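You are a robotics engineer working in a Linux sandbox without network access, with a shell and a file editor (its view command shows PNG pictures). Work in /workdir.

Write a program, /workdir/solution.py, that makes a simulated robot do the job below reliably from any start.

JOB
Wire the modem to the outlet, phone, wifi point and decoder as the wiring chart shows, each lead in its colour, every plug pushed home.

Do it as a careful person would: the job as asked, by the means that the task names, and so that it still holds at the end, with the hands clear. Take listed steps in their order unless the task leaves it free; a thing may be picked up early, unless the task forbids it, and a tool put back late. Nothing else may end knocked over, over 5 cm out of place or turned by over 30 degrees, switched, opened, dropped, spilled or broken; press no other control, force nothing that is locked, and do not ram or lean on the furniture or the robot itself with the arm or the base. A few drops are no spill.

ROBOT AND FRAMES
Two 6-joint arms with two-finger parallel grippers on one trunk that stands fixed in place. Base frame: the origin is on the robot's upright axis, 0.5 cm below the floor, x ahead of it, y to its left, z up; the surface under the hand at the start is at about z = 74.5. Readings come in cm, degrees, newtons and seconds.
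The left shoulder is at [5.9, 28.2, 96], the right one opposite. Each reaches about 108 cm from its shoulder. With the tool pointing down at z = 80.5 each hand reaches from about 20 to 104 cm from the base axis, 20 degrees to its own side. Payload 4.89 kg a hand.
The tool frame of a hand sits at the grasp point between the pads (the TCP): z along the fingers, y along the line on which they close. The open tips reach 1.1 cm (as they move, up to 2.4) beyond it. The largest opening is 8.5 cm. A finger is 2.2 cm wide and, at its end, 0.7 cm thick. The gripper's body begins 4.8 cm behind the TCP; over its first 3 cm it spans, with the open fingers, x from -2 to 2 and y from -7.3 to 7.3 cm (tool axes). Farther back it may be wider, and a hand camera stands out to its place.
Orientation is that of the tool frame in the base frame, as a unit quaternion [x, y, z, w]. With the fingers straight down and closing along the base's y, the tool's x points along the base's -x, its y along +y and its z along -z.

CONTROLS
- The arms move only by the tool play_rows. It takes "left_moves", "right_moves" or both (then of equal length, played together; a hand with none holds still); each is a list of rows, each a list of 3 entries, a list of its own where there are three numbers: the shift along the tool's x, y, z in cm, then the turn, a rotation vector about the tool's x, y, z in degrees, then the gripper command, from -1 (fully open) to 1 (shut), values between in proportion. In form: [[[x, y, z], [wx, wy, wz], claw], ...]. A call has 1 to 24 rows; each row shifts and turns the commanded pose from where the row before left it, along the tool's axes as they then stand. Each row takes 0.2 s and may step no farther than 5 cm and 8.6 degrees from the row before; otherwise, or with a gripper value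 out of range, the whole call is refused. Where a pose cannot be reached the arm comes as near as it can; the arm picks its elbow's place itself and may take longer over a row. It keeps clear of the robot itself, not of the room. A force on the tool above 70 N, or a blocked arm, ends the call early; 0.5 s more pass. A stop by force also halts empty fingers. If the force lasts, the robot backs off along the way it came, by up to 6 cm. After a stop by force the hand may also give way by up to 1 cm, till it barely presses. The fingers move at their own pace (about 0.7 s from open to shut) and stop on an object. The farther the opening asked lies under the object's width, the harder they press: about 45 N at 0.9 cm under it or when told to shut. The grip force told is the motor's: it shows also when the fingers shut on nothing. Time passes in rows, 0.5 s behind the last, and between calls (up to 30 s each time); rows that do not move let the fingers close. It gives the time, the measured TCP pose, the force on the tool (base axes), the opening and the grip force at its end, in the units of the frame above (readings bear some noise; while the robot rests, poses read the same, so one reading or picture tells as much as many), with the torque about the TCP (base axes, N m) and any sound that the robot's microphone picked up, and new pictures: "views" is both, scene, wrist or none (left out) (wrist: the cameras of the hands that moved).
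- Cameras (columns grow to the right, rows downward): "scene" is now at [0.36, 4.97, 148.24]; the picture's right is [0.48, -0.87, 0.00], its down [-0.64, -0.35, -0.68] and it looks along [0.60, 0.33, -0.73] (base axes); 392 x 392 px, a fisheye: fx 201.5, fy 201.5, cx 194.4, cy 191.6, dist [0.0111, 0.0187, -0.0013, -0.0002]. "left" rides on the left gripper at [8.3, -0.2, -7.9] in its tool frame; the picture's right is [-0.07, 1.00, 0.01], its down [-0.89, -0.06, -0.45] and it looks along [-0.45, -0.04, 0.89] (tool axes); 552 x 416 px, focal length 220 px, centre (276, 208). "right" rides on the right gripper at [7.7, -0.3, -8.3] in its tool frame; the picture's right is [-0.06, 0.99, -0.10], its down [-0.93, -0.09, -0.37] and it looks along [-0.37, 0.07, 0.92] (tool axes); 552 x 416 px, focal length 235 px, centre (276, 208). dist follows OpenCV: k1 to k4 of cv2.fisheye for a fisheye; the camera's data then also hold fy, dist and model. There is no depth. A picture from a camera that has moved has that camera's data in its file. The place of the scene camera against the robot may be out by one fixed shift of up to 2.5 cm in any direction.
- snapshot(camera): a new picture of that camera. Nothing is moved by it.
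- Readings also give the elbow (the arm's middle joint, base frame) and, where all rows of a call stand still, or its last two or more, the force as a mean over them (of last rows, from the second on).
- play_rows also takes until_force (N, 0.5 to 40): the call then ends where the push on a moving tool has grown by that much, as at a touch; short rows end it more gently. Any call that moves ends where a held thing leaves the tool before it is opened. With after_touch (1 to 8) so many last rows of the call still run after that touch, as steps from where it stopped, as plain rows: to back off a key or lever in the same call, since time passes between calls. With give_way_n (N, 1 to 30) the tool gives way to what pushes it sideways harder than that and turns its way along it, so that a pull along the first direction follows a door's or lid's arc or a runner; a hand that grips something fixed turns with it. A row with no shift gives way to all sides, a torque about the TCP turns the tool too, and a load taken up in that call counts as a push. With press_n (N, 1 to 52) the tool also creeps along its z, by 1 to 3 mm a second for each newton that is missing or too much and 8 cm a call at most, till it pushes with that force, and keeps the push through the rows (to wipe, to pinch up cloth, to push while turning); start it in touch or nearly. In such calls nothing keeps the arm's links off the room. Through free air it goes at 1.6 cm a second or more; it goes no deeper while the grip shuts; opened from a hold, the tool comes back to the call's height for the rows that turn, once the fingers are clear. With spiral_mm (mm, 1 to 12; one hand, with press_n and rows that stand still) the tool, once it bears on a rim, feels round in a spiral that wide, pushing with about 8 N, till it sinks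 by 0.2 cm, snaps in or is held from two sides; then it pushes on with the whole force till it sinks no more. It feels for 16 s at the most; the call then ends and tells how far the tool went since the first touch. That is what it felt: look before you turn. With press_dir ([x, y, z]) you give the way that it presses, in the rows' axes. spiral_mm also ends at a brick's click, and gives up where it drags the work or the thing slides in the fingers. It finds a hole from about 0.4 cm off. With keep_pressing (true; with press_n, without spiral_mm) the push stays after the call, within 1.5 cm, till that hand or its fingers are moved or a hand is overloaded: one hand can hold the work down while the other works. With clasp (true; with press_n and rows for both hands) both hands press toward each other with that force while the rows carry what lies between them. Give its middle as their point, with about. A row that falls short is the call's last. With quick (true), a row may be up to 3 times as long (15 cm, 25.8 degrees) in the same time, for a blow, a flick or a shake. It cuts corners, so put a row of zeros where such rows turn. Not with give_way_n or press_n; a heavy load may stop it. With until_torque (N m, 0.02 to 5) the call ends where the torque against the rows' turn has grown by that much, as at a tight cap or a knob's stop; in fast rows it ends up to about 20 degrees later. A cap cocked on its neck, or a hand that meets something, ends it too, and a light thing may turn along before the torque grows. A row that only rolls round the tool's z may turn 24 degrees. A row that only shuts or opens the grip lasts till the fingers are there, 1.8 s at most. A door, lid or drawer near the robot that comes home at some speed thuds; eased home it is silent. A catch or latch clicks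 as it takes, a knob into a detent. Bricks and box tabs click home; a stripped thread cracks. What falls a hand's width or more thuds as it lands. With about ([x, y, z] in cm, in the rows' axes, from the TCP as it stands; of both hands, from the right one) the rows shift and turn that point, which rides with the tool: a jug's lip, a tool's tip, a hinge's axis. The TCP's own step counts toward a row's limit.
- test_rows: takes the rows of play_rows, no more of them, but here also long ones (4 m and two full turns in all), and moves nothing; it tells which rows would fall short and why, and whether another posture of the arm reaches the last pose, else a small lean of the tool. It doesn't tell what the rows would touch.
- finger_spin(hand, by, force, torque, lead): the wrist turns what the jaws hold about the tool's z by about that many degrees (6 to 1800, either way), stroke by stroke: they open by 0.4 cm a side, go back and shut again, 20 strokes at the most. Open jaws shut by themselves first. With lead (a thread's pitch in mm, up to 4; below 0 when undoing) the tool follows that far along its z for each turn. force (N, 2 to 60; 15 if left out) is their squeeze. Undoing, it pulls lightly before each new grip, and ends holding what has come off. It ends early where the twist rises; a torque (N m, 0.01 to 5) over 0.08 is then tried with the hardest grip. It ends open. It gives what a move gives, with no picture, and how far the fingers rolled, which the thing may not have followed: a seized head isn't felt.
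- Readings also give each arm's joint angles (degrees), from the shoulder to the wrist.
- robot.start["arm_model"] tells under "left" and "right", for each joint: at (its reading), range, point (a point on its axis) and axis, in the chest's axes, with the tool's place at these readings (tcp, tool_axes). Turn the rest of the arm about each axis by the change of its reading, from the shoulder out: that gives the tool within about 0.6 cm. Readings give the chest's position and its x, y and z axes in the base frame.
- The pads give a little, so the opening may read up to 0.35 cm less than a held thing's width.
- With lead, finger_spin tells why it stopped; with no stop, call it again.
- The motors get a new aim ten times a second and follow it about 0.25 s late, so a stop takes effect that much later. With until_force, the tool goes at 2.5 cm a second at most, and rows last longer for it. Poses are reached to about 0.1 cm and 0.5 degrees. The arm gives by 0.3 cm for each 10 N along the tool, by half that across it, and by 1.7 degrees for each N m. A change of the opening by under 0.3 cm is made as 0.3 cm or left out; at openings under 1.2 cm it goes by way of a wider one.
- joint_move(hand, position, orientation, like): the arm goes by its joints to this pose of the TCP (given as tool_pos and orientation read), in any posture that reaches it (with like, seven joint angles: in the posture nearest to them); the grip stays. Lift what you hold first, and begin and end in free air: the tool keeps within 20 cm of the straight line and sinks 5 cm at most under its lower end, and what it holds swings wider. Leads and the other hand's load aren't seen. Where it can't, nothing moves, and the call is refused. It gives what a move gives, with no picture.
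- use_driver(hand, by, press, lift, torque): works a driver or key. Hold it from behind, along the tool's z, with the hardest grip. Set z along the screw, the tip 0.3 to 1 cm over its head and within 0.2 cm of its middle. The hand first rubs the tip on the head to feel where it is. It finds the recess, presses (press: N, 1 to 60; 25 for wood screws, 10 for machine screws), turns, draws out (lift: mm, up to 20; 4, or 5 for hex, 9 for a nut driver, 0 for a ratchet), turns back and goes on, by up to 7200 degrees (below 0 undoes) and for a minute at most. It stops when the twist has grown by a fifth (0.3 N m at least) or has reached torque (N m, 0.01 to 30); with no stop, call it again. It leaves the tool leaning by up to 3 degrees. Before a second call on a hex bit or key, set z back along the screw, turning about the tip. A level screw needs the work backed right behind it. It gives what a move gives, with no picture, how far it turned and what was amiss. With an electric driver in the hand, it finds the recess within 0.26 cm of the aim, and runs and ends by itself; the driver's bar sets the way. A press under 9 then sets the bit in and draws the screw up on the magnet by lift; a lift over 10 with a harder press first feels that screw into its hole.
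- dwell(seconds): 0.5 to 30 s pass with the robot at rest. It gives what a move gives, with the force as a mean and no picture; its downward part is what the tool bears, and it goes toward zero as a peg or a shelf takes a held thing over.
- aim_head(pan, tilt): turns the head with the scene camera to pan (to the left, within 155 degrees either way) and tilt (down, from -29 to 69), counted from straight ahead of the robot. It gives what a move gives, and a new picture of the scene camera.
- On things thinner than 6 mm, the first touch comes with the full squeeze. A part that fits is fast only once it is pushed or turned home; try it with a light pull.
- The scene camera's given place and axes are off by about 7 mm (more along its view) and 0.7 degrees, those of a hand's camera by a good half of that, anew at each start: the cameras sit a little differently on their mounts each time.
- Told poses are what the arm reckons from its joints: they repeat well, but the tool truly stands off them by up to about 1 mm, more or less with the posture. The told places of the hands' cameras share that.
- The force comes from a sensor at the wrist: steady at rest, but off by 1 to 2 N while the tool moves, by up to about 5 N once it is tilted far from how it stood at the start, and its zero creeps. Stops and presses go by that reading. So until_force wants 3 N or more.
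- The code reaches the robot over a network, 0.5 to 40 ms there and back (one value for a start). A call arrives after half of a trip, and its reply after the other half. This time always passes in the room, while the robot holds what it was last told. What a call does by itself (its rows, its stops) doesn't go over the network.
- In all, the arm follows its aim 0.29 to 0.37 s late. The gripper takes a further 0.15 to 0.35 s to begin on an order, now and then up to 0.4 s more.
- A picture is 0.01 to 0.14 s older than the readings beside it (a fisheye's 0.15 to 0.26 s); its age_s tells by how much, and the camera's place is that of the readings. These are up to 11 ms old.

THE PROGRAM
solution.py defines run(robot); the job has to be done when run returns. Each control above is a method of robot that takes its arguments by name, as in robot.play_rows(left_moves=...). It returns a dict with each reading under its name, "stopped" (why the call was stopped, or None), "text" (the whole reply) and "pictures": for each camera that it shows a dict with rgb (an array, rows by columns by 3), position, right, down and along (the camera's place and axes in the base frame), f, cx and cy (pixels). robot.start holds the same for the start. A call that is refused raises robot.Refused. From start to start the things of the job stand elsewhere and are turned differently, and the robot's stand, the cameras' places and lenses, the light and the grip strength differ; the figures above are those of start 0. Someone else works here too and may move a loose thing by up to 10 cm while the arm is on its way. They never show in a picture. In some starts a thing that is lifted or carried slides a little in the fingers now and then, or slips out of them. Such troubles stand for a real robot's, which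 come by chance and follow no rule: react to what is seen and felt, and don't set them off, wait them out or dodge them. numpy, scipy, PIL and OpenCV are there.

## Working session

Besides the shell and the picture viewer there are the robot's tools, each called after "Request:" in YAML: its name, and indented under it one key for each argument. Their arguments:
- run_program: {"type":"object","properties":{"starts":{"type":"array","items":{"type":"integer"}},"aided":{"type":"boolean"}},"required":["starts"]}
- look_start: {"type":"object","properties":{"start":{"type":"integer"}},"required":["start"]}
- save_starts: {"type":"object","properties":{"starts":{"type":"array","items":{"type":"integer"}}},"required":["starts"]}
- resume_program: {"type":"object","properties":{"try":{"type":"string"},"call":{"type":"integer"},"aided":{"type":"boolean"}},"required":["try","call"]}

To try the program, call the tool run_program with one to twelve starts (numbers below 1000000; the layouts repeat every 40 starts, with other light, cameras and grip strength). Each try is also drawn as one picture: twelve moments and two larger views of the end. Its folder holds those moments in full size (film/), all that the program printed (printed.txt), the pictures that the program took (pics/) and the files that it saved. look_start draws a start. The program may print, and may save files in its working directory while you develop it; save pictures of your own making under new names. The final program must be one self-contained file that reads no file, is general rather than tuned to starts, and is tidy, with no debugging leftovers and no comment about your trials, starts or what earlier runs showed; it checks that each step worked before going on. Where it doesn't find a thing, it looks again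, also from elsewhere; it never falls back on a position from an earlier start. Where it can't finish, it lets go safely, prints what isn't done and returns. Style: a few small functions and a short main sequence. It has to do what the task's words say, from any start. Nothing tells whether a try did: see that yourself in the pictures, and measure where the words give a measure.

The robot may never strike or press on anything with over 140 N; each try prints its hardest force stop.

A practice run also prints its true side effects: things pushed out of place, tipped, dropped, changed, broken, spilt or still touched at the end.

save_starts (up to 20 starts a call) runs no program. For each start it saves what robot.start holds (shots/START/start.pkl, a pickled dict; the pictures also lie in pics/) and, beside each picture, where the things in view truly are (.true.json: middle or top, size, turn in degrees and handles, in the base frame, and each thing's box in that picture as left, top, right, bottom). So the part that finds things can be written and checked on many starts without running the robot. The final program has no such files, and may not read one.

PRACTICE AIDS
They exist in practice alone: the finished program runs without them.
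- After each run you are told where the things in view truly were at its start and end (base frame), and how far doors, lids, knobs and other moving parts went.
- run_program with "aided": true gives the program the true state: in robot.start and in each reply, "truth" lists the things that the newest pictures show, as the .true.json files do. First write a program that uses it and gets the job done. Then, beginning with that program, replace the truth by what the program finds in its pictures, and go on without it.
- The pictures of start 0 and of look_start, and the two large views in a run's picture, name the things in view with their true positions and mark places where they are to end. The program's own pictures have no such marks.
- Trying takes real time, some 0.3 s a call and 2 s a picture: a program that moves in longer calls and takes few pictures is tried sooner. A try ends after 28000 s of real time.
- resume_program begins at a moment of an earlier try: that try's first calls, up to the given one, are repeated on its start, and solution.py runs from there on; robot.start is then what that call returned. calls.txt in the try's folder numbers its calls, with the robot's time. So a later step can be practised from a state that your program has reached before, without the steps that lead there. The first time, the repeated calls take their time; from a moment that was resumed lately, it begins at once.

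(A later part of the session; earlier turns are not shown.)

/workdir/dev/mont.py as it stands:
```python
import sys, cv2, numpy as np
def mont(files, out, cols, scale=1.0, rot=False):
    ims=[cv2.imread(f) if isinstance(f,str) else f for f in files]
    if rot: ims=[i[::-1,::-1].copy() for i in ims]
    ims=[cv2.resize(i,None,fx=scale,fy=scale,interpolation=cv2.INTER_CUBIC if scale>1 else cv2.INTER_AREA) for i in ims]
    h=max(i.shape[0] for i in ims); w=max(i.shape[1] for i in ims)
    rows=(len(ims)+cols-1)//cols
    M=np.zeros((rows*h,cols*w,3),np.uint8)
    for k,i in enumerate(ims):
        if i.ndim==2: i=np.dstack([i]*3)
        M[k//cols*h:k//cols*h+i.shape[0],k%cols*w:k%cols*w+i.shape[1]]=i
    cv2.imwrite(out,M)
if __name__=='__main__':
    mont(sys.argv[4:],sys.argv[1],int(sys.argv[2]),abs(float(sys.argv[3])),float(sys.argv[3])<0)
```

View /workdir/v/a.png

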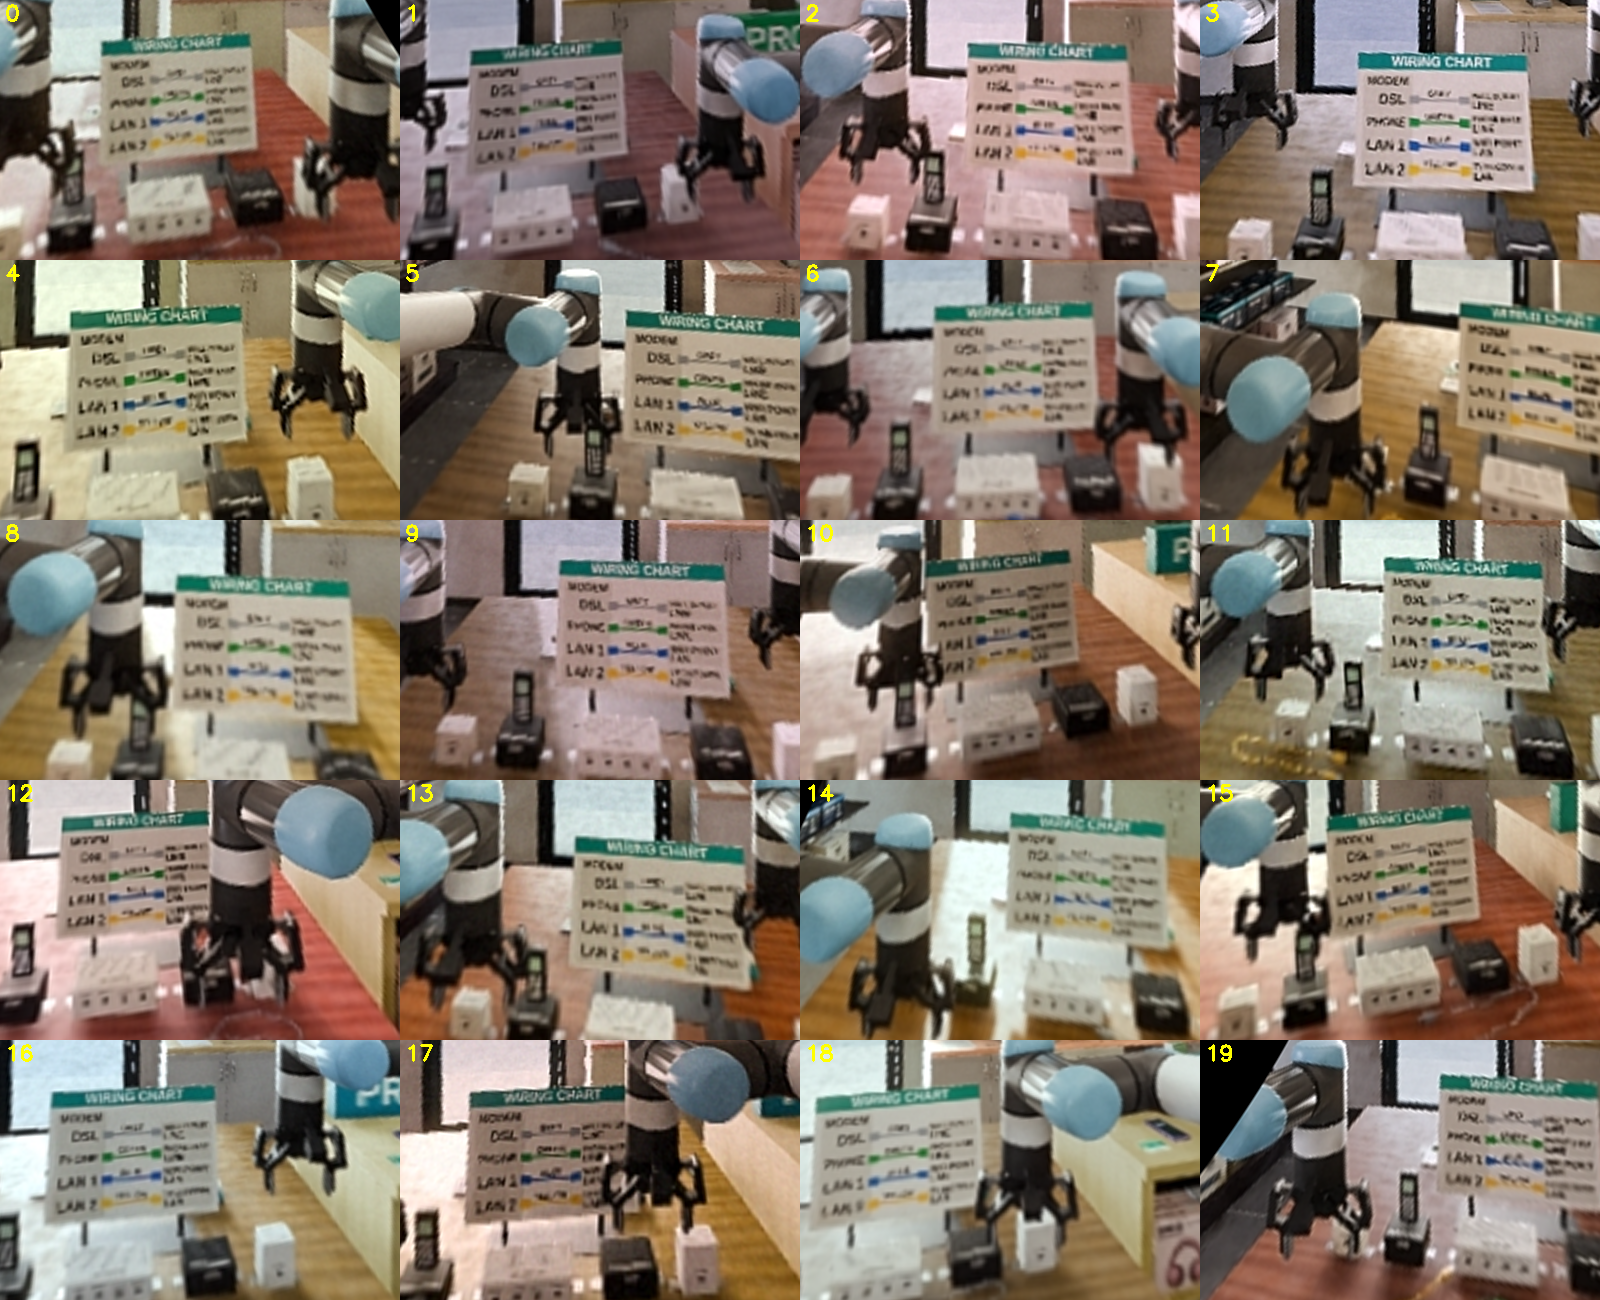

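View /workdir/v/b.png

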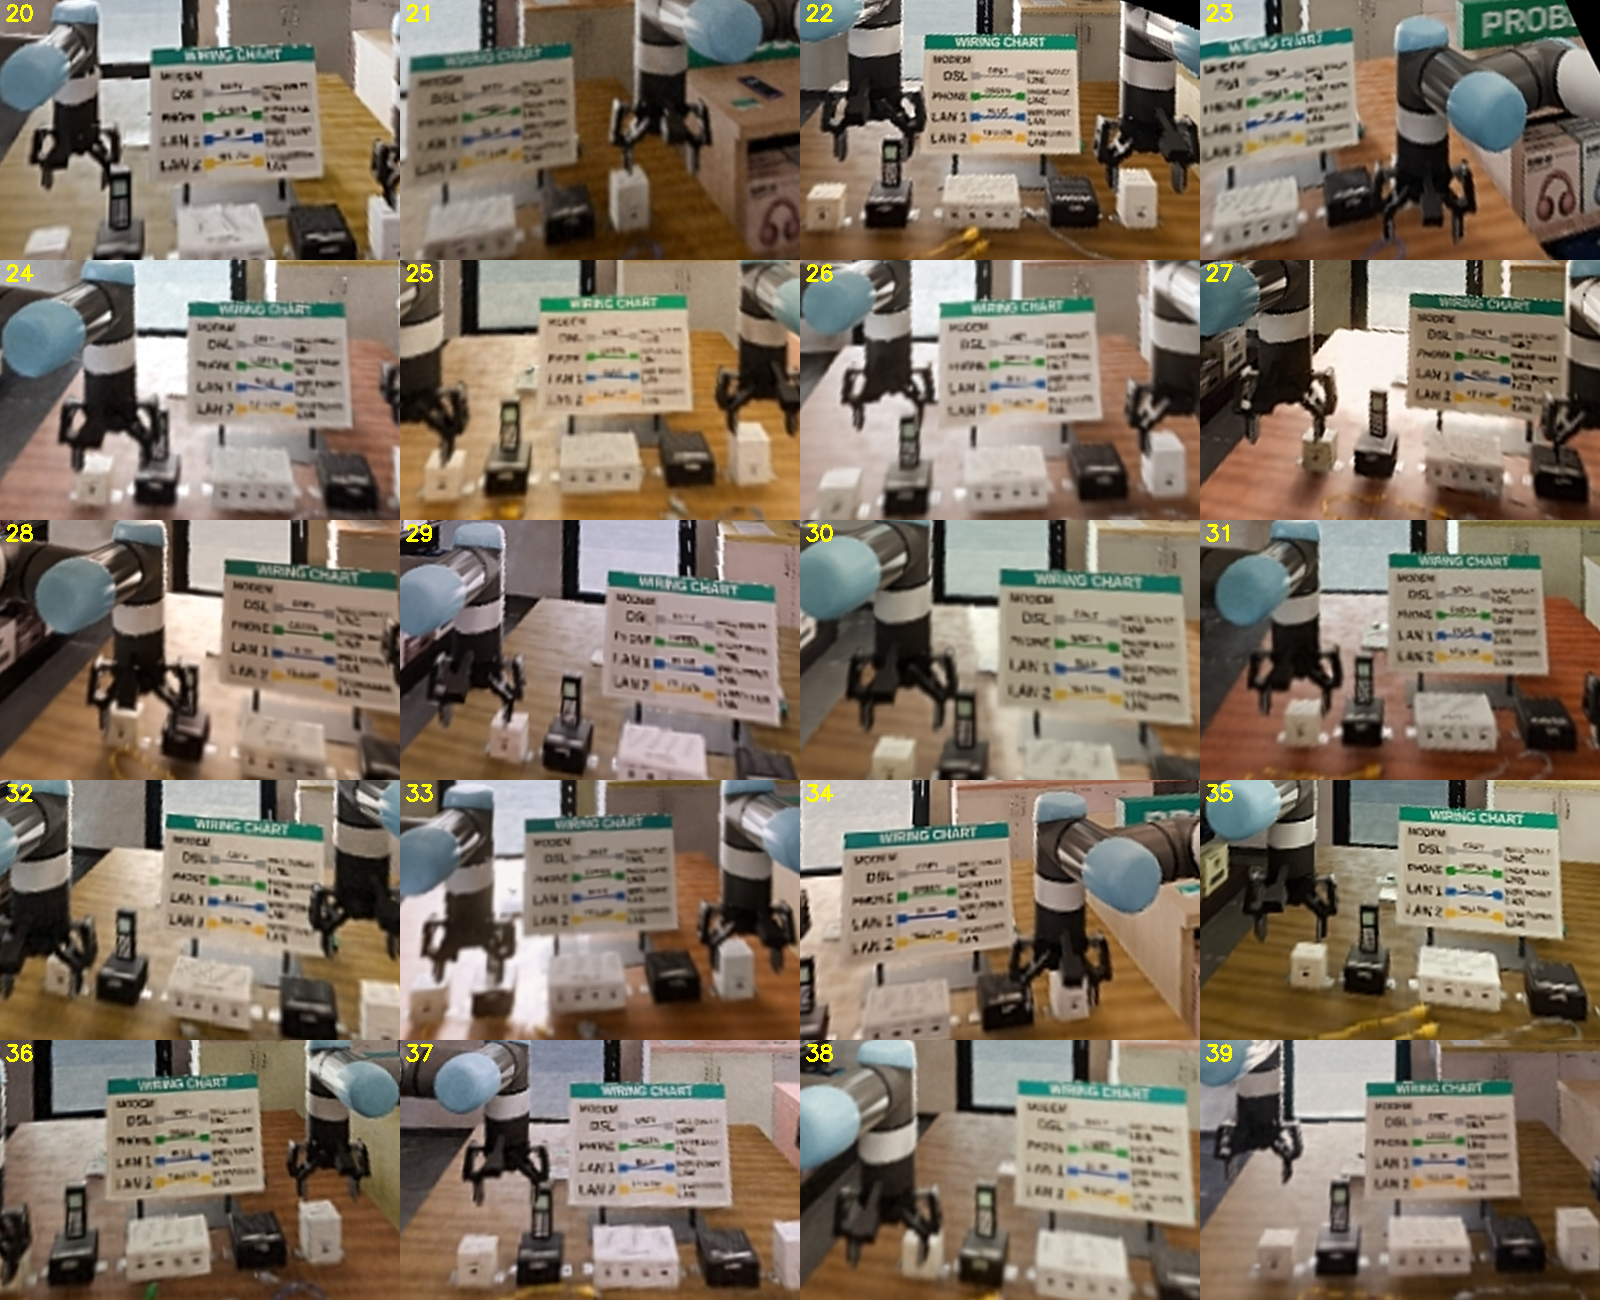

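```bash
cd /workdir; cat > dev/base.py <<'E'
import numpy as np, cv2, pickle
from scipy.spatial.transform import Rotation as Rot

def tool_axes(yaw, pitch=0.0, roll=0.0):
    down = np.diag([-1.0, 1.0, -1.0])
    return Rot.from_euler('ZXY', [yaw, roll, -pitch], degrees=True).as_matrix() @ down

class Arm:
    def __init__(s, robot, name):
        s.robot, s.name, s.claw = robot, name, -1.0
        s.read(robot.start)
    def read(s, r):
        s.r = r
        s.p = np.array(r[s.name + '_tool_pos'], float)
        s.R = Rot.from_quat(r[s.name + '_orientation']).as_matrix()
        s.F = np.array(r[s.name + '_wrist_force'], float)
        s.T = np.array(r[s.name + '_wrist_torque'], float)
        s.opening = r[s.name + '_opening']
        return r
    def rows(s, p, R, step=4.5, turn=8.0):
        rv = Rot.from_matrix(s.R.T @ R).as_rotvec(degrees=True)
        d = np.asarray(p, float) - s.p
        n = int(max(1, np.ceil(np.linalg.norm(d) / step), np.ceil(np.linalg.norm(rv) / turn)))
        out = []
        for i in range(n):
            Ri = s.R @ Rot.from_rotvec(rv * i / n, degrees=True).as_matrix()
            out.append([(Ri.T @ d / n).tolist(), (rv / n).tolist(), s.claw])
        return out
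    def play(s, rows, **kw):
        return s.read(s.robot.play_rows(**{s.name + '_moves': rows}, **kw))
    def go(s, p, R=None, step=4.5, **kw):
        rows = s.rows(p, s.R if R is None else R, step)
        for i in range(0, len(rows), 24):
            r = s.play(rows[i:i + 24], **kw)
            if r['stopped']: print('stopped', r['stopped']); break
        return r
    def snap(s):
        return s.robot.snapshot(camera=s.name)['pictures'][s.name]
E
cat dev/base.py > solution.py; cat >> solution.py <<'E'
def run(robot):
    L, R = Arm(robot,'left'), Arm(robot,'right')
    print(robot.start.get('truth'))
    for y in (40,30,20,10):
        r=L.go([72,y,88], tool_axes(10,35)); L.snap(); print(L.p)
    print(r['text']); print(r.keys())
    L.go([72,10,110], tool_axes(10,80)); L.snap()
    L.go([62,19,82], tool_axes(0,0)); L.snap()
    L.go([62,19,79], tool_axes(70,20)); L.snap()
    L.go([62,19,79], tool_axes(-110,20)); L.snap()
    L.go([55,35,105], tool_axes(0,0))
    for y in (10,0,-10,-20):
        R.go([80,y,84], tool_axes(10,35)); R.snap(); print(R.p)
    R.go([80,10,80], tool_axes(10,30)); R.snap()
    R.go([84,-8,80], tool_axes(10,30)); R.snap()
    print(robot.snapshot(camera='right')['text'])
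E
```

```text
(no output)
```

Request:
run_program:
  starts: [0]
  aided: true

```text
start 0: the program ran to its end; ended at 34 s after 30 calls; force stops 0; side effects: none; picture: runs/003_start0/film.png
truly, at the start (base frame, cm): grey lead middle [82.0, -4.8, 75.0]; grey plug middle [77.8, 9.4, 75.3], turned 22.0 degrees; grey plug middle [76.4, 7.3, 75.2], turned 46.0 degrees; green lead middle [66.6, 33.1, 74.9]; green plug middle [60.1, 19.9, 75.2], turned 162.0 degrees; green plug middle [64.3, 18.6, 75.2], turned 161.0 degrees; blue lead middle [55.5, -8.5, 74.9]; blue plug middle [60.8, 5.1, 75.2], turned -28.0 degrees; blue plug middle [64.8, 3.1, 75.2], turned -26.0 degrees; yellow lead middle [70.5, 26.3, 74.9]; yellow plug middle [63.9, 12.9, 75.2], turned 168.0 degrees; yellow plug middle [71.0, 11.6, 75.2], turned -173.0 degrees
truly, at the end (base frame, cm): grey lead middle [82.0, -4.8, 75.0]; grey plug middle [76.4, 7.3, 75.2], turned 46.0 degrees; green lead middle [66.6, 33.1, 74.9]; green plug middle [60.1, 19.9, 75.2], turned 162.0 degrees; green plug middle [64.3, 18.6, 75.2], turned 161.0 degrees; blue lead middle [55.5, -8.5, 74.9]; blue plug middle [60.8, 5.1, 75.2], turned -28.0 degrees; yellow lead middle [70.5, 26.3, 74.9]; yellow plug middle [63.9, 12.9, 75.2], turned 168.0 degrees; yellow plug middle [71.0, 11.6, 75.2], turned -173.0 degrees
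w': 162.0, 'tilt': 90, 'foot_top_z': [74.5, 75.9]}, {'name': 'green plug', 'centre': [64.3, 18.6, 75.2], 'size': [1.5, 1.4, 4.8], 'yaw': 161.0, 'tilt': 90, 'foot_top_z': [74.5, 75.9]}, {'name': 'blue lead', 'centre': [55.5, -8.5, 74.9], 'corners': [[59.8, 3.1, 75.2], [48.1, -16.5, 74.8], [50.9, -18.4, 74.8], [63.8, 1.1, 75.2]], 'top_z': 75.2}, {'name': 'blue plug', 'centre': [60.8, 5.1, 75.2], 'size': [1.5, 1.4, 4.8], 'yaw': -28.0, 'tilt': 90, 'foot_top_z': [74.5, 75.9]}, {'name': 'blue plug', 'centre': [64.8, 3.1, 75.2], 'size': [1.5, 1.4, 4.8], 'yaw': -26.0, 'tilt': 90, 'foot_top_z': [74.5, 75.9]}, {'name': 'yellow lead', 'centre': [70.5, 26.3, 74.9], 'corners': [[72.1, 36.6, 74.8], [64.4, 15.0, 75.2], [70.7, 13.8, 75.2], [75.3, 36.4, 74.9]], 'top_z': 75.2}, {'name': 'yellow plug', 'centre': [63.9, 12.9, 75.2], 'size': [1.5, 1.4, 4.8], 'yaw': 168.0, 'tilt': 90, 'foot_top_z': [74.5, 75.9]}, {'name': 'yellow plug', 'centre': [71.0, 11.6, 75.2], 'size': [1.5, 1.4, 4.8], 'yaw': -173.0, 'tilt': 90, 'foot_top_z': [74.5, 75.9]}]
[71.95 39.99 87.95]
[72.08 30.   88.  ]
[71.98 20.05 87.95]
[71.97 10.   87.99]
t: 6.0
left_tool_pos: [71.97, 10.0, 87.99]
left_orientation: [-0.083, 0.951, 0.026, 0.298]
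left_wrist_force: [-0.4, 0.8, 0.5]
left_wrist_torque: [-0.14, -0.02, -0.06]
left_opening: 8.53
left_gripper_force: 0.1
left_joint angles: [20.9, 35.8, 0.0, 99.2, 165.9, 107.0, 26.2]
left_elbow: [29.01, 32.53, 130.51]
right_tool_pos: [52.91, -18.45, 107.76]
right_orientation: [0.0, 1.0, 0.0, 0.0]
right_wrist_force: [0.2, -0.3, -0.5]
right_wrist_torque: [0.05, 0.0, 0.0]
right_opening: 8.53
right_gripper_force: 0.1
right_joint angles: [11.9, 2.8, 0.0, 96.7, 99.5, 90.0, 11.9]
right_elbow: [7.91, -40.89, 138.4]
left joints allow a turn about the tool's z of: [200.0, -150.0]
chest position: [0.0, -0.01, 96.0]
chest axes: [[1.0, -0.0001, 0.0], [0.0001, 1.0, 0.0001], [0.0, -0.0001, 1.0]]
head pan, tilt: [29.0, 46.8]
dict_keys(['stopped', 'text', 't', 'left_tool_pos', 'left_orientation', 'left_wrist_force', 'left_wrist_torque', 'left_opening', 'left_gripper_force', 'left_joint angles', 'left_elbow', 'right_tool_pos', 'right_orientation', 'right_wrist_force', 'right_wrist_torque', 'right_opening', 'right_gripper_force', 'right_joint angles', 'right_elbow', "left joints allow a turn about the tool's z of", 'chest position', 'chest axes', 'head pan, tilt', 'truth', 'pictures'])
[79.9  10.03 84.04]
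[8.000e+01 1.000e-02 8.394e+01]
[ 80.07 -10.05  83.99]
[ 79.92 -19.94  84.06]
taken
```

```bash
cd /workdir; ls runs/003_start0 runs/003_start0/*/; cat runs/003_start0/calls.txt | cut -c1-200; python3 dev/mont.py v/a.png 2 -1.7 $(ls runs/003_start0/pics/*left.png | tail -8 | head -4);  python3 dev/mont.py v/b.png 2 -1.7 $(ls runs/003_start0/pics/*left.png | tail -4); python3 dev/mont.py v/c.png 2 -1.5 $(ls runs/003_start0/pics/*right.png | tail -6)
```

```text
runs/003_start0:
calls.txt
film
film.png
pics
printed.txt
solution.py

runs/003_start0/film/:
00_0s.png
01_6s.png
02_6s.png
03_14s.png
04_14s.png
05_22s.png
06_22s.png
07_27s.png
08_27s.png
09_34s.png
10_34s.png
11_34s.png

runs/003_start0/pics/:
000_left.json
000_left.png
000_right.json
000_right.png
000_scene.json
000_scene.png
002_left.json
002_left.png
004_left.json
004_left.png
006_left.json
006_left.png
009_left.json
009_left.png
011_left.json
011_left.png
013_left.json
013_left.png
016_left.json
016_left.png
018_left.json
018_left.png
022_right.json
022_right.png
024_right.json
024_right.png
027_right.json
027_right.png
029_right.json
029_right.png
031_right.json
031_right.png
034_right.json
034_right.png
035_right.json
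035_right.png
1 2.1 s play_rows
2 2.1 s snapshot
3 3.4 s play_rows
4 3.4 s snapshot
5 4.7 s play_rows
6 4.7 s snapshot
7 6.0 s play_rows
8 6.0 s snapshot
9 8.0 s play_rows
10 8.0 s snapshot
11 10.9 s play_rows
12 10.9 s snapshot
13 13.6 s play_rows
14 13.6 s snapshot
15 16.9 s play_rows
16 16.9 s snapshot
17 21.8 s play_rows
18 24.7 s play_rows
19 24.7 s snapshot
20 26.0 s play_rows
21 26.0 s snapshot
22 27.4 s play_rows
23 27.4 s snapshot
24 28.6 s play_rows
25 28.6 s snapshot
26 31.7 s play_rows
27 31.7 s snapshot
28 34.4 s play_rows
29 34.4 s snapshot
30 34.4 s snapshot
```

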